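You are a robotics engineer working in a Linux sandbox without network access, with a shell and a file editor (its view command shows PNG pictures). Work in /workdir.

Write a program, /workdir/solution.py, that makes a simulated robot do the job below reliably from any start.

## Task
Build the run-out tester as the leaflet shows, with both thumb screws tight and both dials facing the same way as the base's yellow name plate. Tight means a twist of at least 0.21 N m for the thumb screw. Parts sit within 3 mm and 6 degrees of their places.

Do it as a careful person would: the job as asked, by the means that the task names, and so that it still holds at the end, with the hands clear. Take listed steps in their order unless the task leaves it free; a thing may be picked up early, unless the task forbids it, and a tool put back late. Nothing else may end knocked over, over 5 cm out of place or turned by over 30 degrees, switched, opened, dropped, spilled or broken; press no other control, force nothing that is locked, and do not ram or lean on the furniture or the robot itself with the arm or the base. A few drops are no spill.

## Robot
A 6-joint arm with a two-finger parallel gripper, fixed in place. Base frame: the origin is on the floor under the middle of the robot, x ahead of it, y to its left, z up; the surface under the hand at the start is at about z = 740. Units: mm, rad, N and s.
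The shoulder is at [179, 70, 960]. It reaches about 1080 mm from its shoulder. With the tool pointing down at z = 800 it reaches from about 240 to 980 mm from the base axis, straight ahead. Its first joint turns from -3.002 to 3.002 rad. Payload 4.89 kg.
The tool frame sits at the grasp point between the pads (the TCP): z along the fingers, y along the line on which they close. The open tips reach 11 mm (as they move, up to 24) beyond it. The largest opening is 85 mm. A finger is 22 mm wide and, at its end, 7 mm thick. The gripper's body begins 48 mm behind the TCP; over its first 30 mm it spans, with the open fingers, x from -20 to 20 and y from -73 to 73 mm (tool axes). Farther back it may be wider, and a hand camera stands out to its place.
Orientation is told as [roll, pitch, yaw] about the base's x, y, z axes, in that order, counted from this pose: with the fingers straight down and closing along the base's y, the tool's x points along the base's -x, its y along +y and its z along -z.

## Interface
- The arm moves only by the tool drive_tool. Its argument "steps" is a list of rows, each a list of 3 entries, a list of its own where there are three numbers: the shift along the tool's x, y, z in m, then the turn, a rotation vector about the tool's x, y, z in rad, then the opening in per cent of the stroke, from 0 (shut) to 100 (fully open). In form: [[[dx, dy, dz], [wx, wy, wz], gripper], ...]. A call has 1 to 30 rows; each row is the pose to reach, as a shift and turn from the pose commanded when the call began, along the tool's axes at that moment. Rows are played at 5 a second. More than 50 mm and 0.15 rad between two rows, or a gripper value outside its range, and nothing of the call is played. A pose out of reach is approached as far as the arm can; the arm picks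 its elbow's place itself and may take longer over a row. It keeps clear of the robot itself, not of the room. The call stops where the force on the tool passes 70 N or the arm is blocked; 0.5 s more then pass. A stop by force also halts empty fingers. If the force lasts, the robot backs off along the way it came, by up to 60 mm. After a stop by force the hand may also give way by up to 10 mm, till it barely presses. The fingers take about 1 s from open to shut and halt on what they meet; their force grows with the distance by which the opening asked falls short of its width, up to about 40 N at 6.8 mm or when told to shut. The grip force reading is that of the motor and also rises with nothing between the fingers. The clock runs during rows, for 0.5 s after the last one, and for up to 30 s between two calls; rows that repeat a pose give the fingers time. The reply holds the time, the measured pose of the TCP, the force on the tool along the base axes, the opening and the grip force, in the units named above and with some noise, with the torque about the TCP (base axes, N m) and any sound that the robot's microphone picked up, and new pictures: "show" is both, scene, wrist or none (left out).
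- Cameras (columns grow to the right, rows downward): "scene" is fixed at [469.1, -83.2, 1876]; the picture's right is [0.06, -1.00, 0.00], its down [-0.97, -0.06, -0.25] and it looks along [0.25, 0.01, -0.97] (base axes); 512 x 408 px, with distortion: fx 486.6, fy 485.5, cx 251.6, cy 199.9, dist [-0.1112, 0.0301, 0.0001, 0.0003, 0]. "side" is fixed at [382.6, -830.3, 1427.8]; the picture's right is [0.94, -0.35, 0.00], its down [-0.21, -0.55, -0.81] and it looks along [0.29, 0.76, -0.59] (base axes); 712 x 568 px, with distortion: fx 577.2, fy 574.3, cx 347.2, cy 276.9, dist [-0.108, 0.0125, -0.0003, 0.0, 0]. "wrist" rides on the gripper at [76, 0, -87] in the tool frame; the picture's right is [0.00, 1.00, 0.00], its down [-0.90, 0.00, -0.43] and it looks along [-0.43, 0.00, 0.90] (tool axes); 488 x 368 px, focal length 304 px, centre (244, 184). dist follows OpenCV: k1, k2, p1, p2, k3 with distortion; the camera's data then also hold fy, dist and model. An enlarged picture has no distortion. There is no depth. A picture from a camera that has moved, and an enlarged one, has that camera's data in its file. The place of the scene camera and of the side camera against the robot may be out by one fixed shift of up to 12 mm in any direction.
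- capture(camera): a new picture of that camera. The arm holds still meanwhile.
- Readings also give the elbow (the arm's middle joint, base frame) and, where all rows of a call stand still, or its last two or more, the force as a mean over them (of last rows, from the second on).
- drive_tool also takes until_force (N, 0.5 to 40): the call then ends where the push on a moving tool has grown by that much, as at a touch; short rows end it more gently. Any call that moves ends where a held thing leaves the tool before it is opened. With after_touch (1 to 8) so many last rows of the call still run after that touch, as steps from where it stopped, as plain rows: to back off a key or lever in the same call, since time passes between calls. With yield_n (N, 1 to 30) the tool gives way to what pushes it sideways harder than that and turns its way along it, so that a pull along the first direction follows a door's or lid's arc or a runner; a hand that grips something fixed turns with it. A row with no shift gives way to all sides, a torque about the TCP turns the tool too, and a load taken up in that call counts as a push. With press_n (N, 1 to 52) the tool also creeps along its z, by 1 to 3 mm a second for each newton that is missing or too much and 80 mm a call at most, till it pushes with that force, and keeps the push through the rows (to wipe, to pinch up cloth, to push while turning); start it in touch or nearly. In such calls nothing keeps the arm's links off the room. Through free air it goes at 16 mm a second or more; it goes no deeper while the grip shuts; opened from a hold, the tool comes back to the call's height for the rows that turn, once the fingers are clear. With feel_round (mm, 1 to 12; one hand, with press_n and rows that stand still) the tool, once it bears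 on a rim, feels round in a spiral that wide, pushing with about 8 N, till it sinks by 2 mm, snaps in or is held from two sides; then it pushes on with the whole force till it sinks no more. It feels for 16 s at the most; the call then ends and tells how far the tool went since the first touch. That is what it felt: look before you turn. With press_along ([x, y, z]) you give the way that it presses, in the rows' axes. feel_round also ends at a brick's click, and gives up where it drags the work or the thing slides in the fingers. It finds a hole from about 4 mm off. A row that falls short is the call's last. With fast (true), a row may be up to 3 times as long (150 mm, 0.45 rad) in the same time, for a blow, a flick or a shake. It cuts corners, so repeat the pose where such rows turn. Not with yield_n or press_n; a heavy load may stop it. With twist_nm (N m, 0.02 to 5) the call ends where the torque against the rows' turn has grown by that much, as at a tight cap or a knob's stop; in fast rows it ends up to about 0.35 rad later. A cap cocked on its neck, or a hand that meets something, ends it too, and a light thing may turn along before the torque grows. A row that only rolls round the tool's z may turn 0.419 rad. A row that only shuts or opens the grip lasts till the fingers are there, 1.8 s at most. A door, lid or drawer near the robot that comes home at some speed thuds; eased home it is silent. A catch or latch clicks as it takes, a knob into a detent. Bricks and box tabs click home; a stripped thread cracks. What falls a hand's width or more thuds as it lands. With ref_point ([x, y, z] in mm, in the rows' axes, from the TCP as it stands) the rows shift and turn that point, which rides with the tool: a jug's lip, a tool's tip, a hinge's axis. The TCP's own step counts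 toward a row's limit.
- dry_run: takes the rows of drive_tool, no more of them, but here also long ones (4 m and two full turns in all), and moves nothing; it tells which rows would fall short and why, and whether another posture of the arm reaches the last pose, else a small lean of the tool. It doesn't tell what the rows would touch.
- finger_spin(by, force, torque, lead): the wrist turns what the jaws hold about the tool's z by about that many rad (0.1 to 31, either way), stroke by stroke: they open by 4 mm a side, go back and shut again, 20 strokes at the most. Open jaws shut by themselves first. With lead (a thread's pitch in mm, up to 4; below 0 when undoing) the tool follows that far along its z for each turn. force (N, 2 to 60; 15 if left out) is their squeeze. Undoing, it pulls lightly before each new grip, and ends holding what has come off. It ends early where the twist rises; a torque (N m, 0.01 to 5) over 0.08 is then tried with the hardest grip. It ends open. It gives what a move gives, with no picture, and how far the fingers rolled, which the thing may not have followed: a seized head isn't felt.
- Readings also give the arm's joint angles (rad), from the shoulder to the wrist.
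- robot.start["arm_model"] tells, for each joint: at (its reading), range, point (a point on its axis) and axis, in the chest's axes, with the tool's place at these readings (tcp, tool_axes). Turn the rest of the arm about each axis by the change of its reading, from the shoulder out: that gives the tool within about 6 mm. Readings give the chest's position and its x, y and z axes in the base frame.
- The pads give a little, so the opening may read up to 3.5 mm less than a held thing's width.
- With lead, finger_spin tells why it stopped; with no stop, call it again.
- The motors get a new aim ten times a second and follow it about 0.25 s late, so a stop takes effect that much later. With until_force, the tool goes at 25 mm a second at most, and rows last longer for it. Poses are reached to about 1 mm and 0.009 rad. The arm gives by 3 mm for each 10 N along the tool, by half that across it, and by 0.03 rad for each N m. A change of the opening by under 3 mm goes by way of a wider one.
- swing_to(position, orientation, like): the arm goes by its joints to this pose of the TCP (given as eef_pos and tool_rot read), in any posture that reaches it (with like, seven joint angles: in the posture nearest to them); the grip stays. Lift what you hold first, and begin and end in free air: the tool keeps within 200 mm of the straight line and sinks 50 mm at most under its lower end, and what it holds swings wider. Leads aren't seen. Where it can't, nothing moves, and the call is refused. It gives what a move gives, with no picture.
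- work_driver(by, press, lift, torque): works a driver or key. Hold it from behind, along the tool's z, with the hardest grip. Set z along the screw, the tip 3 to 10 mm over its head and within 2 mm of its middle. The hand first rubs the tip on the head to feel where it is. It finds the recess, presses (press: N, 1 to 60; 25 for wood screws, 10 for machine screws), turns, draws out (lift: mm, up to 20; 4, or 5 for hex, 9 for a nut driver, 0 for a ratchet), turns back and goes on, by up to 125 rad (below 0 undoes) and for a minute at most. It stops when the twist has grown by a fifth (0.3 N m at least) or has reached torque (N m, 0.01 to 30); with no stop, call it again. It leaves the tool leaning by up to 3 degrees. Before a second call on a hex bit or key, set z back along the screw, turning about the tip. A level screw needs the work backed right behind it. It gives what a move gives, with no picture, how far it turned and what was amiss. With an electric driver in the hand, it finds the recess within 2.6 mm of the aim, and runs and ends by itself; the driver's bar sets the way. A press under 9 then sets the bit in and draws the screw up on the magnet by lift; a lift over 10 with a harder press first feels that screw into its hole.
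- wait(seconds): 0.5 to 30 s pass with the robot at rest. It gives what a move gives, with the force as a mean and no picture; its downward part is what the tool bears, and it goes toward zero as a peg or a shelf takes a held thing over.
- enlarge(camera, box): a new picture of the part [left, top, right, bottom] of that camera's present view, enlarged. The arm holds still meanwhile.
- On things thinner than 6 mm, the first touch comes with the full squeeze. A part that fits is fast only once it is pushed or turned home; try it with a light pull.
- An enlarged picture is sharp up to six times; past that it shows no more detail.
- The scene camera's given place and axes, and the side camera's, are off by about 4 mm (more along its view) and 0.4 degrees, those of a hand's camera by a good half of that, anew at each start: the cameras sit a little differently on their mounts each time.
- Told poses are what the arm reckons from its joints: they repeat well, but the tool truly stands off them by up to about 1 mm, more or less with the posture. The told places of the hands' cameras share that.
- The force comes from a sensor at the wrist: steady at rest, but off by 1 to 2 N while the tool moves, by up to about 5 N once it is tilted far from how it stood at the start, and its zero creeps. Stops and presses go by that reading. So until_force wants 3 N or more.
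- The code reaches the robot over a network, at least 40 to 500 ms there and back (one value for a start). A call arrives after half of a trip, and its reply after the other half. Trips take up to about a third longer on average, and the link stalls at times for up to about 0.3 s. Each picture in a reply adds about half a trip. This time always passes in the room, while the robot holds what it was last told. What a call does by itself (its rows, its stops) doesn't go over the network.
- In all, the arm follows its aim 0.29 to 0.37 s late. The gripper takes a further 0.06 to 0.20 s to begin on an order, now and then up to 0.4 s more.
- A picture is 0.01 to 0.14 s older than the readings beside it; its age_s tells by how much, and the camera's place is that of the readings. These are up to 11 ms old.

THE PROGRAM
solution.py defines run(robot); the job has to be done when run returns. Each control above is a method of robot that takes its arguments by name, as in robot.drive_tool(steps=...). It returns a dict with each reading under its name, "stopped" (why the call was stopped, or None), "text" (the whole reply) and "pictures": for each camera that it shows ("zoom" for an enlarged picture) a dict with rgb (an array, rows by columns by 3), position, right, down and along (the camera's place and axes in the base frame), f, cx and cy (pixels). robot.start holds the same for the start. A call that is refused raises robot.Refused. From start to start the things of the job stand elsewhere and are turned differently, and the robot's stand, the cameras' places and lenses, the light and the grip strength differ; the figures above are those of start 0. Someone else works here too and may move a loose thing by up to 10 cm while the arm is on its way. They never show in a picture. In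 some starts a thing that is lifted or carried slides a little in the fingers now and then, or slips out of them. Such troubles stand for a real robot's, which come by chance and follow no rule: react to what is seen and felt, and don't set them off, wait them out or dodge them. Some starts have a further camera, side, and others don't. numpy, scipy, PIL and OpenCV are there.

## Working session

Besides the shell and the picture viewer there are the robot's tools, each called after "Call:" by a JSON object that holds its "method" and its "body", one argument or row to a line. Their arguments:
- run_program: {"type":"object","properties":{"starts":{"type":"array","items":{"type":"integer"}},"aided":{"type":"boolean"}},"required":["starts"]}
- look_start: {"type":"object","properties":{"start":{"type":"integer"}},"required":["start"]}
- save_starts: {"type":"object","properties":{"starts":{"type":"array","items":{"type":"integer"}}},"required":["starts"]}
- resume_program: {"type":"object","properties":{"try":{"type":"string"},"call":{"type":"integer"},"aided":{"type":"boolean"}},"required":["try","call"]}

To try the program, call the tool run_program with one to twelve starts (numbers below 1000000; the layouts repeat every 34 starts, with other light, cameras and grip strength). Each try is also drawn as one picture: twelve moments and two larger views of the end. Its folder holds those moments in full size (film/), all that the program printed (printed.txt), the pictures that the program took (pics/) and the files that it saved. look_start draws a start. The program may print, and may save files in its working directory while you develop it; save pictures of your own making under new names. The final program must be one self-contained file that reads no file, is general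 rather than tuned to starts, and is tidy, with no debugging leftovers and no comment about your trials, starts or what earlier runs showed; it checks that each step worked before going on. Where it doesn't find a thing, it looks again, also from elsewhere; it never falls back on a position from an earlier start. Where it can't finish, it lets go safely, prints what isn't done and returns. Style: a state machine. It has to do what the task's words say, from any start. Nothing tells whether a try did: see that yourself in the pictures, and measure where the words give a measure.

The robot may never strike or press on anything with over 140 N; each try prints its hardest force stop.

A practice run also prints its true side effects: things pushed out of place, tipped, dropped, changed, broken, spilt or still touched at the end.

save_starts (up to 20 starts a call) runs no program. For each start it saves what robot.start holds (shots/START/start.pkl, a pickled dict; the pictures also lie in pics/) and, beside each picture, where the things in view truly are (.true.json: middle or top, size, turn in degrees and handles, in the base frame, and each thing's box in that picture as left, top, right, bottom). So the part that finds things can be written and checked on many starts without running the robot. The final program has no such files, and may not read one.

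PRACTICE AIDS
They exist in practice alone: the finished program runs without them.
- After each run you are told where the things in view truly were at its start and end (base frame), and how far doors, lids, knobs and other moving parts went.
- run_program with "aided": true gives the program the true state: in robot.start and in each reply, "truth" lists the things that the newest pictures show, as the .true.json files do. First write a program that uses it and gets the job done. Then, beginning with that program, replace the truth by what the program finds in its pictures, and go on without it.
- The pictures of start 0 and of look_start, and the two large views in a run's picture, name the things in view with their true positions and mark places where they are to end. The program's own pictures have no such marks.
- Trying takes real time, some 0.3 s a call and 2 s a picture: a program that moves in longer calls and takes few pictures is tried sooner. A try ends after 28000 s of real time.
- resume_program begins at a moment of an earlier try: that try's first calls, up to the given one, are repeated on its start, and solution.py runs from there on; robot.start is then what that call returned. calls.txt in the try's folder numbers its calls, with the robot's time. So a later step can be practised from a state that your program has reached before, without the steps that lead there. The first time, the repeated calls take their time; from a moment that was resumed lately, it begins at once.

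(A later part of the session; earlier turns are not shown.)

```bash
cd /workdir && ls runs/012_start3 && cut -c1-330 runs/012_start3/log.txt | head -130
```

```text
calls.txt
film
film.png
fits.pkl
log.txt
pics
printed.txt
solution.py
states
views
== look 13:thumb screw thumb screw  call 282 real 648
   #283 drive 15  t669 [799.5, -417.5, 879.5] F [0.0, 1.0, 0.0] w 85.10  
   photo p001 #284 f 505
   fit nb screw rack score 0.45 n 93 moved [-0.12  0.67 -0.  ] rot [ 0.    0.   -0.05] at [ 838.23 -251.14  766.  ]
   fit nb dial score 0.49 n 207 moved [-0.38  0.48 -0.  ] rot [0.   0.   0.03] at [ 732.04 -340.46  748.75]
   find thumb screw 0.63 [ 827.08 -401.41  750.17] z [0.99 0.09 0.1 ] next []
   fit look thumb screw score 0.55 n 383 moved [ 0.04 -0.51 -0.  ] rot [ 0.   -0.    1.47] at [ 827.06 -401.41  750.17]
   fit look thumb screw score 0.55 n 383 moved [ 0.01 -0.   -0.  ] rot [ 0. -0. -0.] at [ 827.09 -401.41  750.17]
== plan 13:thumb screw thumb screw  call 284 real 653
   move cost 8.44 w 29.60 open 39.60 take 3.84 tilt 24 G [ -0.99   0.     0.13  21.09   0.   105.22] aside
== pick 13:thumb screw thumb screw  call 284 real 655
   #285 drive 9  t676 [872.0, -404.5, 830.0] F [-0.1, 0.8, -0.2] w 39.90  
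   photo p002 #286 f 551
   fit pick thumb screw score 0.60 n 279 moved [-1.63 -0.14  0.02] rot [ 0.   -0.   -0.01] at [ 825.46 -401.55  750.19]
   #287 drive 1  t678 [870.8, -405.1, 810.6] F [0.5, 0.7, -0.2] w 39.90  
   #288 drive 10 {'until_force': 6} t680 [870.9, -404.9, 774.7] F [0.3, 0.4, 0.2] w 39.90  
   #289 drive 1  t682 [870.9, -405.0, 775.0] F [0.7, 0.4, 0.1] w 30.00  
   #290 drive 10  t685 [871.5, -405.0, 830.2] F [0.4, 0.7, -1.2] w 30.00  
== carry 13:thumb screw thumb screw  call 290 real 666
   #291 drive 24  t692 [792.4, 60.4, 947.6] F [0.0, 0.3, 0.0] w 30.00  
   #292 drive 27  t698 [501.8, 295.7, 820.3] F [-0.5, 0.3, 0.3] w 30.00  
== aim 13:thumb screw thumb screw  call 292 real 678
   #293 drive 6 {'until_force': 8} t701 [500.8, 295.0, 791.6] F [-0.4, 0.7, -0.6] w 30.00  
   photo p003 #294 f 571
   fit measure_in_hand thumb screw score 0.55 n 270 moved [ 0.04 -0.17  0.41] rot [-0.07  0.63  0.52] at [-49.6   -0.17  15.02]
== put_down 13:thumb screw thumb screw  call 294 real 681
   #295 drive 4 {'until_force': 6} t704 [500.6, 294.9, 780.1] F [0.3, 0.4, -0.3] w 30.00  
   #296 drive 11 {'until_force': 3} t706 [500.5, 295.4, 776.3] F [-0.1, 0.6, 0.0] w 30.00 stopped in row 7: TOUCH 
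   #297 drive 1  t707 [500.5, 295.4, 776.3] F [-0.4, 0.1, -0.2] w 39.90  
   #298 drive 10  t710 [500.5, 294.9, 831.4] F [-0.2, 0.1, -0.8] w 39.90  
== choose 13:thumb screw thumb screw  call 298 real 686
== look 13:thumb screw thumb screw  call 298 real 686
   #299 drive 8  t713 [488.7, 370.8, 878.6] F [-0.8, 0.5, 0.2] w 84.70  
   photo p004 #300 f 493
   find thumb screw 0.53 [499.56 339.18 750.17] z [-0.04 -0.99  0.1 ] next []
   fit look thumb screw score 0.44 n 383 moved [-0.65 -1.17 -0.  ] rot [ 0.   -0.   -2.14] at [499.56 339.18 750.17]
   fit look thumb screw score 0.44 n 383 moved [ 0. -0. -0.] rot [ 0. -0. -0.] at [499.56 339.18 750.17]
   #301 drive 13  t718 [543.8, 294.4, 866.8] F [0.4, 0.2, -0.4] w 84.70  
   photo p005 #302 f 586
   fit likeliest_pose thumb screw score 0.38 n 734 moved [0.14 0.33 0.  ] rot [-0.   0.   0.1] at [499.69 339.51 750.17]
   leaning 0.46 moved [-0.99 -0.53 -0.75] rot [-1.6   0.21  1.39]
== plan 13:thumb screw thumb screw  call 302 real 696
   move cost 1.67 w 29.60 open 45.60 take 0.99 tilt 46 G [  0.61   0.    -0.79 -11.37   0.   117.9 ] 
== pick 13:thumb screw thumb screw  call 302 real 696
   #303 drive 23  t727 [508.8, 284.8, 853.8] F [0.7, 0.8, -0.6] w 46.00  
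   #304 drive 11  t730 [497.7, 281.8, 822.6] F [-0.6, 1.6, -0.3] w 46.00  
   photo p006 #305 f 538
   fit pick thumb screw score 0.40 n 354 moved [ 0.63 -0.73  0.01] rot [-0.    0.   -0.22] at [500.33 338.78 750.18]
   #306 drive 1  t732 [497.6, 280.6, 802.3] F [-0.5, 1.0, -1.2] w 46.00  
   #307 drive 10 {'until_force': 6} t734 [497.9, 280.4, 767.8] F [0.0, 0.6, -0.8] w 46.00  
   #308 drive 1  t737 [497.8, 280.4, 767.9] F [0.2, 0.7, -0.4] w 29.60  
   #309 drive 10  t740 [497.6, 280.4, 822.7] F [-0.3, 0.8, -1.8] w 29.60  
== carry 13:thumb screw thumb screw  call 309 real 713
   #310 drive 26  t746 [684.0, 188.8, 1011.1] F [-0.5, 0.8, 0.0] w 29.60  
   photo p007 #311 f 304
   fit carry tester base score 0.27 n 4 moved [-0.47 -0.31 -0.  ] rot [-0.    0.    0.28] at [695.59  58.24 753.92]
== aim 13:thumb screw thumb screw  call 311 real 720
   #312 drive 6 {'until_force': 8} t750 [684.6, 189.5, 981.9] F [-0.5, 1.2, -0.3] w 29.60  
   photo p008 #313 f 379
   fit measure_in_hand thumb screw score 0.60 n 334 moved [-0.3  -0.74  0.18] rot [ 1.03 -0.54 -0.77] at [27.14 -0.74 54.69]
   fit aim collar score 0.64 n 182 moved [-1.41  0.72 -0.  ] rot [0. 0. 0.] at [694.56 190.47 841.9 ]
== insert 13:thumb screw thumb screw  call 313 real 723
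   #314 drive 4 {'until_force': 8} t752 [683.7, 190.0, 971.6] F [-0.2, 0.4, -0.3] w 29.60  
   #315 drive 30 {'until_force': 8} t759 [684.0, 190.0, 912.3] F [-0.3, 0.7, -0.4] w 29.60  
   #316 drive 21 {'until_force': 8} t764 [683.1, 190.1, 877.6] F [-0.4, 0.7, 0.1] w 29.60 stopped in row 21: TOUCH 
   #317 drive 7 {'press_n': 15} t767 [682.9, 190.1, 877.4] F [-2.1, 1.0, 13.8] w 29.60  
   #318 drive 3  t768 [683.0, 190.1, 877.5] F [-0.9, 1.0, 5.5] w 29.60  
   #319 drive 1  t770 [683.0, 190.1, 877.5] F [-0.4, 0.7, -0.9] w 39.50  
   #320 drive 10  t774 [683.7, 189.9, 929.6] F [0.0, 0.9, -1.0] w 39.50  
== check 13:thumb screw thumb screw  call 320 real 782
   photo p009 #321 f 536
   fit check thumb screw score 0.53 n 159 moved [-0.06  0.01 -4.24] rot [-0.05 -0.2  -0.  ] at [694.5  190.53 815.16]
   fit check thumb screw score 0.20 n 193 moved [ 0.05 -0.15  4.68] rot [0.22 0.07 0.  ] at [694.6  190.37 828.09]
   fit check thumb screw score 0.21 n 198 moved [ 0.03 -0.17  3.29] rot [ 0.22  0.01 -0.  ] at [694.59 190.35 830.69]
   fit check thumb screw score 0.20 n 198 moved [ 0.04 -0.19 -1.7 ] rot [ 0.34  0.02 -0.  ] at [694.59 190.32 830.7 ]
== tighten 13:thumb screw thumb screw  call 321 real 783
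   #322 drive 12  t778 [694.8, 190.6, 928.4] F [0.1, 0.7, -0.3] w 41.40  
   photo p010 #323 f 834
   #324 drive 12 {'until_force': 6} t782 [694.8, 190.9, 887.8] F [0.5, 0.9, 0.5] w 41.40  
   #325 finge 0 {'by': 31, 'force': 15, 'torque': 0.3, 'lead': 1.25} t848 [693.9, 190.6, 886.1] F [0.1, 0.1, -0.6] T [0.02, 0.01, -0.02] w 44.80  ['fingers rolled: 18.326', 'strokes: 7']
   #326 finge 0 {'by': 31, 'force': 15, 'torque': 0.3, 'lead': 1.25} t912 [694.1, 190.2, 884.1] F [0.1, 0.7, 0.4] T [-0.08, 0.02, -0.01] w 44.50  ['fingers rolled: 15.708', 'strokes: 6']
   #327 finge 0 {'by': 31, 'force': 15, 'torque': 0.3, 'lead': 1.25} t948 [694.4, 190.7, 883.5] F [0.6, 1.0, -0.4] T [-0.12, 0.07, 0.0] w 44.80 the twist at the wrist rose to the torque asked for ['fingers rolled: 3.962', 'strokes: 4', 'stopped: the twist at the wrist rose to the torque asked for']
   #328 drive 10  t951 [694.2, 190.7, 938.6] F [0.5, 0.2, -0.7] w 44.80  
   photo p011 #329 f 894
== choose 13:thumb screw thumb screw  call 329 real 1228
== look 14:thumb screw thumb screw  call 329 real 1228
   #330 drive 11  t955 [812.6, -40.6, 878.0] F [0.2, 0.3, -0.3] w 84.70  
   photo p012 #331 f 482
   fit nb cradle score 0.63 n 128 moved [ 0.74  0.58 -0.  ] rot [ 0.   -0.   -0.04] at [798.08  64.94 749.  ]
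   fit nb screw rack score 0.54 n 87 moved [-0.03 -0.7   0.  ] rot [ 0.   -0.   -0.03] at [ 838.2  -251.84  766.  ]
   fit nb leaflet score 0.11 n 2 moved [0.71 0.04 0.  ] rot [-0.   -0.    0.06] at [997.21  27.63 870.74]
   find thumb screw 0.56 [792.59 -64.45 750.17] z [-0.55 -0.83  0.1 ] next []
   fit look thumb screw score 0.49 n 375 moved [ 0.33  1.05 -0.  ] rot [-0.    0.   -0.49] at [792.57 -64.47 750.17]
   fit look thumb screw score 0.49 n 377 moved [-0.01 -0.02 -0.  ] rot [-0.    0.    0.01] at [792.57 -64.47 750.17]
   #332 drive 13  t961 [797.4, -127.2, 866.3] F [0.6, 0.3, -0.8] w 84.70  
   photo p013 #333 f 592
   fit likeliest_pose thumb screw score 0.49 n 714 moved [0.36 0.69 0.  ] rot [-0.    0.    0.09] at [792.94 -63.76 750.17]
   leaning 0.51 moved [-0.21 -0.53  0.56] rot [-0.39  0.27  0.11]
== plan 14:thumb screw thumb screw  call 333 real 1239
   move cost 5.70 w 8.00 open 24.00 take 1.26 tilt 10 G [  0.99   0.    -0.13 -17.33   0.    80.28] aside
== pick 14:thumb screw thumb screw  call 333 real 1247
   #334 drive 23  t977 [778.8, -89.9, 881.7] F [0.2, 0.3, -0.4] w 23.90  
   #335 drive 12  t980 [784.4, -82.3, 824.7] F [0.3, 0.7, 0.2] w 23.90  
   photo p014 #336 f 433
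   fit pick thumb screw score 0.39 n 336 moved [ 0.32  0.74 -0.  ] rot [-0.    0.    0.56] at [793.27 -63.03 750.17]
   #337 drive 1  t982 [784.9, -81.5, 804.2] F [0.6, 0.7, 0.3] w 23.90  
   #338 drive 10 {'until_force': 6} t985 [784.7, -81.5, 769.7] F [0.2, 0.8, 0.2] w 23.90  
   #339 drive 1  t987 [784.6, -81.4, 769.8] F [0.6, 0.6, 0.3] w 7.20  
   #340 drive 10  t990 [784.6, -81.5, 824.8] F [0.9, 0.0, -1.5] w 7.20  
== carry 14:thumb screw thumb screw  call 340 real 1265
   #341 drive 22  t996 [510.3, 322.6, 815.6] F [0.6, 0.4, -0.6] w 7.20  
== aim 14:thumb screw thumb screw  call 341 real 1271
   #342 drive 6 {'until_force': 8} t998 [510.2, 322.3, 786.3] F [0.9, 0.5, -0.3] w 7.20  
   photo p015 #343 f 304
   fit measure_in_hand thumb screw score 0.41 n 241 moved [ 0.04 -0.17  0.12] rot [-0.12 -0.57  0.87] at [19.66 -0.17 20.4 ]
== put_down 14:thumb screw thumb screw  call 343 real 1276
   #344 drive 4 {'until_force': 6} t1003 [512.9, 319.0, 776.8] F [0.7, 0.1, 0.3] w 7.20  
   #345 drive 11 {'until_force': 3} t1004 [513.0, 318.8, 774.9] F [0.4, 0.8, 0.6] w 7.20 stopped in row 4: TOUCH 
   #346 drive 1  t1006 [513.0, 318.8, 774.9] F [0.6, 0.6, 0.0] w 17.90  
   #347 drive 10  t1009 [512.9, 318.9, 829.5] F [0.5, 0.7, -0.7] w 17.90  
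== choose 14:thumb screw thumb screw  call 347 real 1284
== look 14:thumb screw thumb screw  call 347 real 1284
   #348 drive 7  t1012 [512.4, 309.6, 878.9] F [0.5, 0.7, -0.7] w 85.10  
   photo p016 #349 f 485
   find thumb screw 0.60 [500.1  340.81 750.17] z [ 0.5  -0.86  0.1 ] next []
   fit look thumb screw score 0.57 n 371 moved [-0.1  1.  -0. ] rot [-0.  -0.   0.5] at [500.1  340.8  750.17]
   fit look thumb screw score 0.57 n 372 moved [ 0. -0. -0.] rot [-0. -0. -0.] at [500.1  340.81 750.17]
== plan 14:thumb screw thumb screw  call 349 real 1289
   move cost 1.61 w 29.60 open 45.60 take 0.93 tilt 46 G [  0.61   0.    -0.79 -11.37   0.   117.9 ] 
== pick 14:thumb screw thumb screw  call 349 real 1289
```

View /workdir/runs/012_start3/film.png

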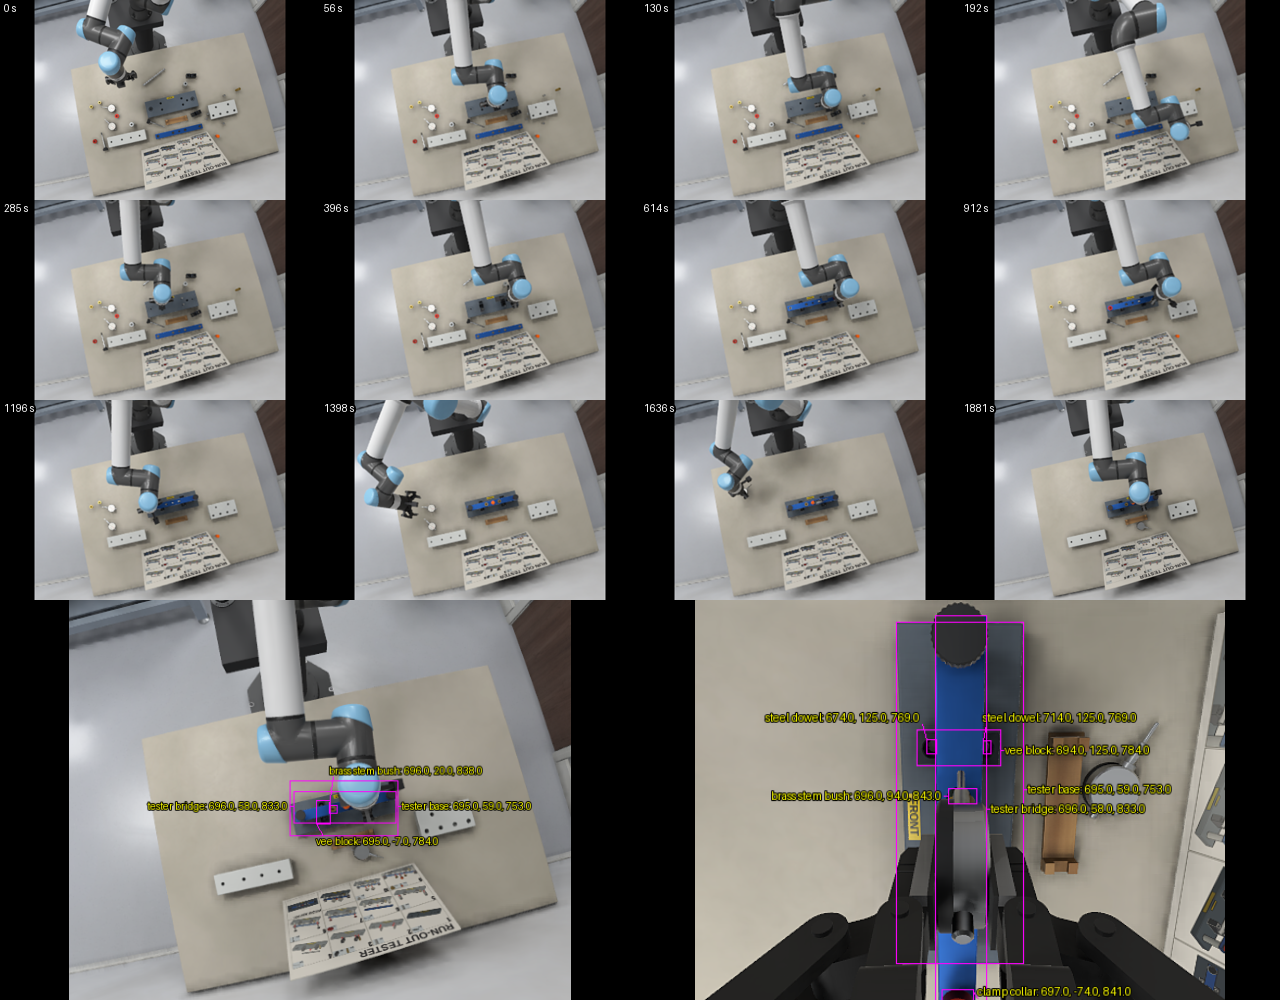

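```bash
cd /workdir && sed -n 130,420p runs/012_start3/log.txt | grep -v "fit nb\|^== choose\|^== plan\|^== pick\|^== carry" | awk '{ if ($0 ~ /drive/ && $0 !~ /until_force|press_n/) next; print }' | cut -c1-250 | sed -n 1,125p
```

```text
   photo p017 #351 f 538
   fit pick thumb screw score 0.54 n 356 moved [-0.78  1.35  0.  ] rot [-0.   -0.    0.08] at [499.33 342.16 750.17]
   #353 drive 10 {'until_force': 6} t1021 [529.4, 291.9, 767.7] F [0.3, 0.7, -1.4] w 46.00  
   photo p018 #357 f 304
   fit carry tester base score 0.00 n 0 moved [0. 0. 0.] rot [ 0.  0. -0.] at [696.06  58.54 753.92]
== aim 14:thumb screw thumb screw  call 357 real 1309
   #358 drive 6 {'until_force': 8} t1036 [686.1, -69.8, 983.2] F [-0.1, 0.8, -0.2] w 29.30  
   photo p019 #359 f 378
   fit measure_in_hand thumb screw score 0.61 n 328 moved [-0.29  0.    0.19] rot [ 0.28  2.97 -0.21] at [27.31  0.   54.73]
   fit aim collar score 0.56 n 172 moved [-0.72 -0.14 -0.  ] rot [-0.  0.  0.] at [696.63 -74.17 841.9 ]
== insert 14:thumb screw thumb screw  call 359 real 1313
   #360 drive 4 {'until_force': 8} t1038 [682.4, -69.6, 970.9] F [-0.8, 0.3, -0.9] w 29.30  
   #361 drive 30 {'until_force': 8} t1045 [682.3, -69.4, 912.0] F [-0.2, 1.1, -0.7] w 29.30  
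   #362 drive 21 {'until_force': 8} t1050 [683.5, -68.9, 875.5] F [-0.1, 0.6, 0.1] w 29.60 stopped in row 21: TOUCH 
   #363 drive 7 {'press_n': 15} t1052 [683.3, -68.8, 875.2] F [-1.5, 1.0, 13.5] w 29.60  
== check 14:thumb screw thumb screw  call 366 real 1388
   photo p020 #367 f 534
   fit check thumb screw score 0.49 n 168 moved [ 0.07  0.3  -3.92] rot [-0.53  0.04  0.  ] at [696.7  -73.83 815.48]
   fit check thumb screw score 0.14 n 197 moved [-0.01 -0.09  5.13] rot [-0.04  0.06 -0.  ] at [696.62 -74.22 828.53]
   fit check thumb screw score 0.19 n 202 moved [-0.02 -0.12  3.09] rot [ 0.07  0.09 -0.  ] at [696.61 -74.24 830.49]
   fit check thumb screw score 0.19 n 202 moved [-0.03 -0.11 -1.9 ] rot [ 0.08  0.07 -0.  ] at [696.6  -74.24 830.5 ]
== tighten 14:thumb screw thumb screw  call 367 real 1390
   photo p021 #369 f 834
   #370 drive 12 {'until_force': 6} t1067 [696.7, -75.0, 888.0] F [0.5, -0.2, 0.0] w 42.60  
   #371 finge 0 {'by': 31, 'force': 15, 'torque': 0.3, 'lead': 1.25} t1133 [697.0, -73.6, 886.1] F [0.6, 0.3, -0.2] T [-0.02, 0.08, 0.0] w 44.50  ['fingers rolled: 18.326', 'strokes: 7']
   #372 finge 0 {'by': 31, 'force': 15, 'torque': 0.3, 'lead': 1.25} t1196 [696.6, -73.8, 883.4] F [0.3, -0.1, -0.4] T [0.03, 0.05, 0.0] w 44.50  ['fingers rolled: 15.708', 'strokes: 6']
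   #373 finge 0 {'by': 31, 'force': 15, 'torque': 0.3, 'lead': 1.25} t1242 [696.8, -73.6, 882.9] F [0.5, 0.2, -0.2] T [-0.01, 0.06, 0.0] w 44.50 the twist at the wrist rose to the torque asked for ['fingers rolled: 3.962', 'strokes: 5', 'stopped: the
   photo p022 #375 f 900
== look 15:orange pin orange pin  call 375 real 1821
   photo p023 #377 f 933
   find orange pin 0.72 [946.38 278.5  769.  ] z [ 0. -0.  1.] next []
   fit look orange pin score 0.74 n 74 moved [ 0.07  0.27 -0.  ] rot [-0.  0.  0.] at [946.38 278.5  769.  ]
   fit look orange pin score 0.74 n 74 moved [-0. -0. -0.] rot [-0.  0.  0.] at [946.38 278.5  769.  ]
   move cost 0.76 w 20 open 36 take 0.11 tilt 15 G [ 0.26  0.   -0.97 -4.49  0.   64.75] 
   photo p024 #380 f 990
   fit pick orange pin score 0.66 n 181 moved [-0.98  1.04 -0.04] rot [ 0. -0. -0.] at [945.4  279.54 768.96]
   #382 drive 10 {'until_force': 6} t1268 [941.0, 280.3, 805.4] F [0.6, 0.2, -0.1] w 36.10  
   photo p025 #386 f 304
   fit carry tester base score 0.49 n 271 moved [-1.07 -0.08 -0.  ] rot [ 0.   -0.    0.28] at [694.99  58.46 753.92]
== aim 15:orange pin orange pin  call 386 real 1847
   #387 drive 6 {'until_force': 8} t1280 [690.5, 59.5, 920.2] F [-0.3, 0.4, -0.7] w 19.80  
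   photo p026 #388 f 608
   fit measure_in_hand orange pin score 0.64 n 178 moved [-0.58  0.28  1.03] rot [-0.21 -0.68  0.06] at [ 4.61  0.28 37.36]
   fit aim bridge score 0.72 n 270 moved [0.61 0.14 0.  ] rot [ 0.   -0.   -0.11] at [695.6   58.   832.35]
== insert 15:orange pin orange pin  call 388 real 1850
   #389 drive 4 {'until_force': 8} t1283 [690.5, 58.5, 909.9] F [0.3, 0.2, -0.9] w 19.80  
   #390 drive 23 {'until_force': 8} t1288 [690.3, 58.6, 870.8] F [0.5, 0.5, 0.5] w 19.80 stopped in row 23: TOUCH 
   #391 drive 7 {'press_n': 15} t1291 [691.3, 58.5, 870.4] F [-0.2, 1.0, 13.7] w 19.80  
== check 15:orange pin orange pin  call 394 real 1888
   photo p027 #395 f 878
   fit check orange pin score 0.75 n 135 moved [ 0.07 -0.01 -0.87] rot [-0.06  0.23  0.  ] at [695.67  57.99 833.98]
   fit check orange pin score 0.75 n 135 moved [ 0.05 -0.01 -4.8 ] rot [-0.06  0.21  0.  ] at [695.65  57.99 834.05]
   fit check orange pin score 0.31 n 135 moved [-0.    0.02 -3.21] rot [0.01 0.03 0.  ] at [695.59  58.02 839.64]
   fit check orange pin score 0.15 n 161 moved [0.06 0.04 6.58] rot [0.   0.04 0.  ] at [695.66  58.04 854.43]
== look 16:bush bush  call 395 real 1889
   photo p028 #397 f 939
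   fit look bush score 0.29 n 18 moved [ 1.34  0.32 -0.  ] rot [ 0.  0. -0.] at [ 588.07 -377.53  750.  ]
   find bush 0.82 [ 601.6  -433.46  750.  ] z [-0.  0.  1.] next [('0.60', '-1.0')]
   fit look bush score 0.74 n 118 moved [0.23 1.35 0.  ] rot [-0.  0.  0.] at [ 601.6  -433.46  750.  ]
   fit look bush score 0.74 n 118 moved [ 0. -0.  0.] rot [-0. -0.  0.] at [ 601.6  -433.46  750.  ]
   move cost 4.22 w 20 open 36 take 0.00 tilt 0 G [ 0.    0.   -1.    0.    0.   37.84] 
   photo p029 #399 f 1441
   fit pick bush score 0.71 n 154 moved [0.23 0.25 0.02] rot [-0.  0. -0.] at [ 601.83 -433.21  750.02]
   #401 drive 10 {'until_force': 6} t1317 [601.9, -434.1, 778.2] F [0.1, 1.0, 0.0] w 36.10  
   photo p030 #405 f 304
   fit carry tester base score 0.61 n 176 moved [ 0.01 -0.91  0.  ] rot [ 0.   -0.   -0.21] at [695.01  57.55 753.91]
== aim 16:bush bush  call 405 real 1917
   #406 drive 6 {'until_force': 8} t1331 [694.8, 94.4, 892.7] F [0.2, 0.4, 0.0] w 19.80  
   photo p031 #407 f 868
   fit measure_in_hand bush score 0.71 n 158 moved [ 0.05  0.16 -0.52] rot [ 0.52 -0.17  0.  ] at [ 0.77  0.16 27.66]
   fit aim bridge score 0.71 n 103 moved [0.45 0.34 0.  ] rot [ 0.  0. -0.] at [696.05  57.42 832.21]
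== insert 16:bush bush  call 407 real 1921
   #408 drive 4 {'until_force': 8} t1333 [695.5, 94.3, 880.6] F [-0.1, 0.3, -0.4] w 19.80  
   #409 drive 13 {'until_force': 8} t1336 [695.7, 95.0, 865.8] F [0.9, 0.5, 0.1] w 19.80 stopped in row 12: TOUCH 
   #410 drive 7 {'press_n': 15} t1339 [696.2, 94.8, 862.9] F [0.2, 0.4, 13.7] w 19.40  
== check 16:bush bush  call 413 real 2005
   photo p032 #414 f 1197
   fit check bush score 0.75 n 145 moved [-0.1   0.06  1.16] rot [-0.08 -0.07  0.  ] at [695.64  95.7  838.35]
   fit check bush score 0.75 n 145 moved [-0.12  0.08 -2.77] rot [-0.08 -0.07  0.  ] at [695.63  95.72 838.42]
   fit check bush score 0.75 n 145 moved [-0.14  0.1  -6.7 ] rot [-0.09 -0.08  0.  ] at [695.61  95.75 838.49]
   fit check bush score 0.23 n 155 moved [ 0.04  0.11 -1.22] rot [-0.    0.02  0.  ] at [695.79  95.75 848.97]
== look 17:bush bush  call 414 real 2006
   photo p033 #416 f 925
   find bush 0.82 [ 587.05 -376.64  750.  ] z [-0.  0.  1.] next [('0.60', '-1.0')]
   fit look bush score 0.71 n 118 moved [0.32 1.21 0.  ] rot [-0.  0. -0.] at [ 587.05 -376.64  750.  ]
   fit look bush score 0.71 n 118 moved [0. 0. 0.] rot [-0. -0. -0.] at [ 587.05 -376.64  750.  ]
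   move cost 4.44 w 20 open 36 take 0.07 tilt 0 G [ 0.    0.   -1.    0.    0.   37.84] 
   photo p034 #418 f 1435
   fit pick bush score 0.70 n 154 moved [0.25 0.1  0.02] rot [-0.  0.  0.] at [ 587.3  -376.54  750.02]
   #420 drive 10 {'until_force': 6} t1365 [588.1, -376.7, 777.4] F [-0.1, 0.2, -0.1] w 36.50  
   photo p035 #424 f 304
   fit carry tester base score 0.65 n 154 moved [0.15 1.61 0.  ] rot [ 0.   -0.   -0.14] at [695.15  59.16 753.89]
== aim 17:bush bush  call 424 real 2032
   #425 drive 6 {'until_force': 8} t1378 [696.4, 19.8, 891.7] F [-0.1, 0.2, -1.2] w 20.10  
   photo p036 #426 f 868
   fit measure_in_hand bush score 0.73 n 158 moved [ 0.32  0.19 -0.16] rot [ 0.47 -0.16  0.  ] at [ 1.02  0.19 27.21]
   fit aim bridge score 0.65 n 96 moved [ 0.19 -0.82  0.  ] rot [-0.    0.    0.03] at [696.39  58.21 831.77]
== insert 17:bush bush  call 426 real 2035
   #427 drive 4 {'until_force': 8} t1381 [696.8, 18.6, 880.1] F [0.5, 0.1, -0.2] w 20.10  
   #428 drive 13 {'until_force': 8} t1384 [697.1, 18.6, 865.1] F [0.4, 0.8, -0.2] w 20.10 stopped in row 12: TOUCH 
   #429 drive 7 {'press_n': 15} t1386 [697.2, 18.5, 863.0] F [-3.4, 1.5, 16.0] w 20.10  
== check 17:bush bush  call 432 real 2190
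   photo p037 #433 f 1216
   fit check bush score 0.73 n 144 moved [0.05 0.14 1.24] rot [-0.08 -0.02  0.  ] at [696.68  19.67 837.97]
   fit check bush score 0.73 n 144 moved [ 0.02  0.17 -2.66] rot [-0.08 -0.02  0.  ] at [696.66  19.69 838.08]
   fit check bush score 0.73 n 144 moved [ 0.    0.19 -6.58] rot [-0.09 -0.03  0.  ] at [696.64  19.72 838.16]
   fit check bush score 0.18 n 156 moved [ 0.    0.03 -1.26] rot [0.03 0.03 0.  ] at [696.64  19.55 848.47]
== look 18:dial dial  call 433 real 2191
   photo p038 #435 f 521
   fit look dial score 0.47 n 360 moved [ 0.18 -0.19  0.  ] rot [ 0.   -0.   -0.11] at [ 732.23 -340.65  748.75]
   find dial 0.65 [ 631.   -328.24  748.75] z [0.36 0.93 0.  ] next []
   fit look dial score 0.51 n 429 moved [-0.23  0.31  0.  ] rot [ 0.   -0.   -0.01] at [ 631.   -328.24  748.75]
   fit look dial score 0.50 n 429 moved [-0.01  0.    0.  ] rot [ 0.   -0.   -0.01] at [ 630.99 -328.24  748.75]
   photo p039 #437 f 681
   fit likeliest_pose dial score 0.58 n 928 moved [ 0.03 -0.03  0.  ] rot [-0.    0.    0.29] at [ 631.04 -328.27  748.75]
   leaning 0.60 moved [0.05 0.05 0.38] rot [-0.28  0.4   0.08]
   move cost 4.76 w 50.00 open 66.00 take 0.95 tilt 45 G [  0.     0.71  -0.71   0.   -18.26  80.02] 
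   photo p040 #440 f 546
   fit pick dial score 0.62 n 403 moved [ 0.29 -0.28  0.11] rot [ 0.   -0.    0.41] at [ 631.32 -328.55  748.86]
   #442 drive 10 {'until_force': 6} t1423 [641.5, -301.4, 765.8] F [-0.6, 0.4, -0.6] w 66.10  
   photo p041 #446 f 304
   fit carry tester base score 0.00 n 0 moved [0. 0. 0.] rot [ 0. -0. -0.] at [695.15  59.16 753.83]
== aim 18:dial dial  call 446 real 2233
   #447 drive 6 {'until_force': 8} t1438 [678.0, 97.4, 942.4] F [-1.1, 1.2, -1.4] w 49.80  
   photo p042 #448 f 357
```

```bash
cd /workdir && awk '/== aim 18:dial/ && !f {f=1} f' runs/012_start3/log.txt | grep -v "fit nb\|^== choose\|^== plan\|^== pick\|^== carry" | awk '{ if ($0 ~ /drive/ && $0 !~ /until_force|press_n/) next; print }' | cut -c1-290 | grep -v "fit measure_in_hand" | head -90; awk '/== aim 18:dial/ && !f {f=1} f' runs/012_start3/log.txt | grep "fit measure_in_hand" | head -3
```

```text
== aim 18:dial dial  call 446 real 2233
   #447 drive 6 {'until_force': 8} t1438 [678.0, 97.4, 942.4] F [-1.1, 1.2, -1.4] w 49.80  
   photo p042 #448 f 357
   fit aim bush score 0.62 n 133 moved [ 1.36 -1.6   0.  ] rot [ 0.  0. -0.] at [697.25  95.85 836.74]
== insert 18:dial dial  call 448 real 2237
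   #449 drive 4 {'until_force': 8} t1441 [680.1, 95.9, 931.7] F [-0.8, 0.9, -2.2] w 49.80  
   #450 drive 28 {'until_force': 8} t1447 [679.3, 95.8, 885.8] F [-0.3, 0.5, 0.3] w 49.80 stopped in row 27: TOUCH 
   #451 drive 7 {'press_n': 15} t1450 [679.2, 95.8, 885.5] F [-1.0, 0.9, 13.1] w 49.80  
== check 18:dial dial  call 454 real 2303
   photo p043 #455 f 474
   fit check dial score 0.38 n 352 moved [-0.    0.19  3.01] rot [-0.1   0.1  -5.45] at [696.    96.03 858.61]
   fit check dial score 0.37 n 356 moved [-0.09  0.21 -0.77] rot [-0.04  0.21 -6.13] at [695.91  96.05 858.83]
   fit check dial score 0.24 n 359 moved [-0.04  0.   -2.09] rot [-0.01  0.04  1.09] at [695.96  95.84 861.51]
   fit check dial score 0.12 n 361 moved [0.02 0.01 1.8 ] rot [-0.01  0.06  4.06] at [696.02  95.85 870.4 ]
!! setback it does not sit right
== look 18:dial dial  call 455 real 2304
   photo p044 #457 f 707
   fit look dial score 0.54 n 198 moved [ 0.56 -0.44  0.  ] rot [-0.   -0.    5.57] at [696.56  95.58 858.61]
   fit look dial score 0.54 n 198 moved [-0.   -0.02  0.  ] rot [-0.   -0.    0.08] at [696.55  95.57 858.61]
   photo p045 #459 f 678
   fit likeliest_pose dial score 0.55 n 489 moved [0.11 0.02 0.  ] rot [ 0.   -0.    0.66] at [696.67  95.6  858.61]
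   leaning 0.61 moved [ 0.28 -0.03  0.4 ] rot [ 0.19 -0.64 -0.08]
   move cost 0.52 w 17.50 open 33.50 take 0.11 tilt 0 G [ 0.    0.   -1.    0.   -1.25 93.42] 
   photo p046 #461 f 910
   fit pick dial score 0.61 n 196 moved [-0.1   0.34  0.02] rot [ 0.   -0.   -0.54] at [696.57  95.94 858.63]
   #463 drive 10 {'until_force': 6} t1485 [696.3, 96.0, 899.5] F [0.7, 0.3, -0.3] w 33.40  
   photo p047 #467 f 304
   fit carry tester base score 0.59 n 141 moved [ 0. -0.  0.] rot [ 0.   -0.   -0.05] at [695.15  59.16 753.83]
== aim 18:dial dial  call 467 real 2345
   #468 drive 7 {'until_force': 8} t1496 [696.0, 96.4, 951.2] F [0.1, 0.5, -1.6] w 17.90  
   photo p048 #469 f 586
   fit aim bush score 0.50 n 146 moved [-0.82 -1.57  0.  ] rot [ 0. -0.  0.] at [696.46  94.71 835.38]
== insert 18:dial dial  call 469 real 2351
   #470 drive 4 {'until_force': 8} t1501 [696.4, 87.6, 943.4] F [0.2, 0.9, -1.1] w 17.90  
   #471 drive 28 {'until_force': 8} t1504 [695.5, 87.6, 927.9] F [1.0, 0.2, -0.2] w 17.90 stopped in row 12: TOUCH 
   #472 drive 7 {'press_n': 15} t1506 [696.1, 86.3, 927.1] F [-1.4, -1.7, 13.2] w 17.90  
   #474 drive 7 {'press_n': 15, 'feel_round': 4} t1525 [699.0, 83.3, 918.6] F [2.8, 1.3, 4.1] w 17.90  ['the tool went since the first touch: [2.7, -3.7, -8.7]']
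   #476 drive 7 {'press_n': 15, 'feel_round': 4} t1535 [699.5, 80.4, 889.3] F [-0.1, 1.4, 0.8] w 17.90 stopped in row 7: it sank and bears again, or is held from two sides; the commanded pose is now the measured one ['the tool went since the first touch: [1.5, -3.2, -29.4]']
== check 18:dial dial  call 479 real 2559
   photo p049 #480 f 816
   fit check dial score 0.22 n 117 moved [-0.09 -0.01  2.95] rot [ 0.   -0.   -0.44] at [695.11  94.7  856.93]
   fit check dial score 0.22 n 116 moved [-0.07  0.03 -0.11] rot [-0.01  0.04 -0.51] at [695.14  94.73 857.87]
   fit check dial score 0.21 n 117 moved [ 0.1  -0.06  0.9 ] rot [ 0.03  0.09 -0.78] at [695.31  94.65 862.87]
   fit check dial score 0.19 n 116 moved [-0.09 -0.02  2.11] rot [ 0.02 -0.08 -2.28] at [695.11  94.69 869.09]
!! setback it does not sit right
== look 18:dial dial  call 480 real 2560
   photo p050 #482 f 707
   fit look dial score 0.27 n 150 moved [-1.74  0.39  0.  ] rot [-0.    0.    0.26] at [693.37  95.09 856.93]
!! setback it is not where it was
== survey 18:dial None  call 482 real 2564
   map p051
   find screw rack 0.75 [ 838.01 -251.6   766.  ] z [-0. -0.  1.] next []
   find pin rack 0.74 [798.2 359.1 754. ] z [0. 0. 1.] next []
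   find cradle 0.76 [798.01  64.7  749.  ] z [ 0. -0.  1.] next []
   find dial 0.66 [ 732.09 -341.92  748.75] z [ 0.81  0.58 -0.  ] next []
== look 18:dial dial  call 504 real 2612
   photo p052 #506 f 526
   find dial 0.66 [ 732.08 -340.37  748.75] z [0.82 0.58 0.  ] next []
   fit look dial score 0.48 n 429 moved [-0.02  1.55  0.  ] rot [ 0.   -0.   -0.52] at [ 732.08 -340.37  748.75]
   fit look dial score 0.47 n 429 moved [ 0. -0.  0.] rot [ 0.   -0.    0.01] at [ 732.08 -340.37  748.75]
   photo p053 #508 f 647
   fit likeliest_pose dial score 0.50 n 959 moved [-0.32  0.36  0.  ] rot [ 0.   -0.   -0.84] at [ 731.76 -340.    748.75]
   leaning 0.50 moved [-0.07 -0.32  0.41] rot [0.18 0.13 0.44]
   move cost 6.01 w 50.00 open 66.00 take 0.06 tilt 0 G [  0.     1.     0.     0.   -18.16  70.  ] aside
   photo p054 #510 f 505
   fit pick dial score 0.56 n 517 moved [-0.05 -0.45  0.11] rot [ 0.   -0.    0.54] at [ 731.71 -340.46  748.86]
   #512 drive 10 {'until_force': 6} t1622 [747.6, -329.6, 765.6] F [-0.5, 0.1, 0.2] w 66.50  
== aim 18:dial dial  call 515 real 2673
   #516 drive 6 {'until_force': 8} t1636 [529.9, -337.0, 781.4] F [-0.3, 0.4, -1.0] w 49.80  
   photo p055 #517 f 372
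== put_down 18:dial dial  call 517 real 2681
   #518 drive 4 {'until_force': 6} t1642 [529.7, -338.2, 769.9] F [0.3, 0.2, -1.3] w 49.80  
   #519 drive 11 {'until_force': 3} t1645 [529.7, -338.0, 765.9] F [0.2, 0.1, -0.3] w 49.80 stopped in row 8: TOUCH 
== look 18:dial dial  call 521 real 2690
   photo p056 #523 f 562
   find dial 0.67 [ 518.82 -321.47  748.75] z [ 0.56 -0.83  0.  ] next []
   fit look dial score 0.44 n 429 moved [-0.19 -0.81  0.  ] rot [-0.   -0.    1.47] at [ 519.55 -321.02  748.75]
   fit look dial score 0.51 n 429 moved [-0. -0.  0.] rot [-0.   -0.   -0.01] at [ 518.82 -321.47  748.75]
   move cost 4.29 w 50.00 open 66.00 take 1.76 tilt 60 G [  0.     0.5   -0.87   0.   -15.18  83.36] 
   photo p057 #525 f 557
   fit pick dial score 0.56 n 378 moved [0.04 0.31 0.1 ] rot [0.   0.   0.15] at [ 518.86 -321.16  748.86]
   #527 drive 10 {'until_force': 6} t1664 [536.8, -348.4, 762.5] F [-0.9, 0.2, -1.2] w 66.50  
   photo p058 #531 f 304
   fit carry tester base score 0.21 n 92 moved [-1.46 -5.52 -0.  ] rot [ 0.   -0.   -2.51] at [693.7   53.64 753.64]
== aim 18:dial dial  call 531 real 2722
   #532 drive 6 {'until_force': 8} t1679 [681.2, 95.0, 944.5] F [0.3, 0.5, -1.2] w 49.80  
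   photo p059 #533 f 394
   fit aim bush score 0.57 n 98 moved [1.91 1.39 0.  ] rot [-0.  0.  0.] at [698.37  96.1  835.38]
== insert 18:dial dial  call 533 real 2735
   #534 drive 4 {'until_force': 8} t1682 [683.2, 95.3, 933.2] F [-0.6, 0.8, -1.8] w 49.80  
   fit measure_in_hand dial score 0.60 n 356 moved [ 0.86  0.21 -0.58] rot [0.17 0.39 0.39] at [ 9.38  0.21 31.9 ]
   fit measure_in_hand dial score 0.48 n 196 moved [ 0.16  0.16 -0.27] rot [-0.15  1.09 -0.13] at [ 0.17  0.16 41.61]
   fit measure_in_hand dial score 0.42 n 444 moved [ 0.37 -0.48  0.91] rot [-0.06 -2.73 -2.41] at [19.61 -0.48 17.65]
```

```bash
cd /workdir && cat dev/show.py && python3 dev/show.py 012_start3 42 43 44 40 2>&1 | tail -3
```

```text
"""show.py run tag... : saved views with the last fit drawn on them"""
from util import *
SH={s.name:s for s in [*STOCK,LEAFLET]}
def view(run,tag):
    d=pickle.load(open(f'/workdir/runs/{run}/views/{tag}.pkl','rb')); rgb=cv2.imread(f'/workdir/runs/{run}/views/{tag}.png')[...,::-1].copy()
    v=View(rgb,d['T'],d['f'],d['centre'])
    if d.get('scene'):
        v.rgb=rgb.astype(np.float32)
        if d['error'] is not None: v.T=d['error']@v.T
    else: v.screens=[(hand_shape(round(d['width']+1.5*(d['opening']<d['width']-3))),d['tool'])]
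    v.d=d; v.things=[Thing(SH[n],T,b) for n,T,b,_ in d.get('things',[])]; v.part=next((t for t,x in zip(v.things,d.get('things',[])) if x[3]),None)
    return v
def drawn(run,tag,plain=False):
    v=view(run,tag); im=np.clip(v.rgb,0,255).astype(np.uint8); best={}
    im=(255*(im/255.)**0.75).astype(np.uint8)
    for name,T,score,views,who in pickle.load(open(f'/workdir/runs/{run}/fits.pkl','rb')):
        for t,VT in views:
            if t==tag and (name not in best or score>best[name][0] or who not in('check','leaning')): best[name]=(score,T,VT)
    for name,(score,T,VT) in ({} if plain else best).items():
        w=View(v.rgb,VT,v.f,v.centre,[(s,inv(v.T@inv(VT))@P) for s,P in v.screens] if gap(VT,v.T)[0]>50 else v.screens)
        p=Probe(w,SH[name],T,1)
        for (a,b),k in zip(p.uv,p.support(T)): cv2.circle(im,(int(a*8-4),int(b*8-4)),8,(0,255,0) if k>.4 else (255,0,255),-1,cv2.LINE_AA,3)
    cv2.putText(im,run[4:]+' '+tag+' '+' '.join('%.2f'%b[0] for b in best.values()),(3,14),0,.5,(255,255,0),1)
    return im
def world(run,tag,step=1):
    v=view(run,tag); im=(255*(np.clip(v.rgb,0,255)/255.)**0.7).astype(np.uint8)
    for t in v.things:
        T=v.d['tool']@v.d['in_hand'] if t is v.part and v.d['in_hand'] is not None else t.T
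        p,_=v.outline(t.shape,T)
        for a,b in v.project(p[::step])[0]: cv2.circle(im,(int(a*8-4),int(b*8-4)),6,(255,0,0) if t is v.part else (0,255,0),-1,cv2.LINE_AA,3)
    cv2.putText(im,run[4:]+' '+tag,(3,14),0,.5,(255,255,0),1)
    return im
if __name__=='__main__':
    ims=[]
    for a in sys.argv[1:]:
        if '_start' in a: run=a
        elif a.endswith('w'): ims.append(world(run,'p%03d'%int(a[:-1]),2))
        else: ims.append(drawn(run,'p%03d'%int(a.strip('p')),a.endswith('p')))
    sheet(ims,'/tmp/a.png',1480)
```

```bash
cd /workdir && python3 dev/show.py 012_start3 42 43 45 48 49p 59 2>&1 | tail -3; tail -32 runs/012_start3/log.txt | grep -v "fit measure_in" | cut -c1-250 | head -24
```

```text
   #563 drive 7 {'press_n': 15, 'feel_round': 4} t1809 [695.3, 89.9, 896.5] F [1.6, -2.2, 5.5] w 17.90  ['the tool went since the first touch: [-2.9, -2.0, -1.9]']
   #564 drive 1  t1810 [695.3, 90.0, 896.5] F [1.5, -2.5, 1.0] w 17.90  
   #565 drive 10  t1813 [694.8, 90.8, 954.8] F [1.0, 0.5, -2.0] w 17.90  
!! setback it does not go in
== aim 18:dial dial  call 565 real 3380
   #566 drive 4 {'until_force': 8} t1815 [695.7, 87.6, 943.2] F [0.6, 0.5, -1.4] w 17.90  
   photo p066 #567 f 629
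   fit aim bush score 0.07 n 59 moved [ 0.05 -0.22  0.  ] rot [ 0.  0. -0.] at [695.64  94.6  835.38]
== insert 18:dial dial  call 567 real 3386
   #568 drive 5 {'until_force': 8} t1820 [693.7, 93.3, 929.0] F [-0.2, 3.5, 1.8] w 17.90  
   #569 drive 28 {'until_force': 8} t1821 [693.9, 93.4, 928.5] F [-0.1, 2.2, 0.6] w 17.90 stopped in row 4: TOUCH 
   #570 drive 7 {'press_n': 15, 'feel_round': 4} t1839 [694.1, 93.3, 927.7] F [0.9, 0.6, 7.2] w 17.90  ['the tool went since the first touch: [-0.3, 0.2, -1.0]']
   #571 drive 2  t1840 [693.7, 93.2, 927.7] F [2.2, 0.5, 1.5] w 17.90  
   #572 drive 7 {'press_n': 15, 'feel_round': 4} t1858 [694.1, 93.5, 926.0] F [-1.2, -1.1, 7.6] w 17.90  ['the tool went since the first touch: [0.4, 0.3, -1.5]']
   #573 drive 2  t1859 [693.9, 93.4, 926.0] F [-0.4, 0.6, 2.9] w 17.90  
   #574 drive 7 {'press_n': 15, 'feel_round': 4} t1877 [697.4, 94.1, 923.7] F [0.1, 0.5, 7.7] w 17.90  ['the tool went since the first touch: [3.4, 0.4, -2.2]']
   #575 drive 2  t1878 [697.3, 94.4, 923.8] F [1.1, 1.3, 0.6] w 17.90  
   #576 drive 8  t1881 [697.0, 94.3, 953.2] F [0.4, 0.3, -2.0] w 17.90  
!! setback it does not go in
== set_aside 18:dial dial  call 576 real 3765
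Traceback (most recent call last):
  File "solution.py", line 2006, in run
    while state: state = state()
                         ~~~~~^^
```

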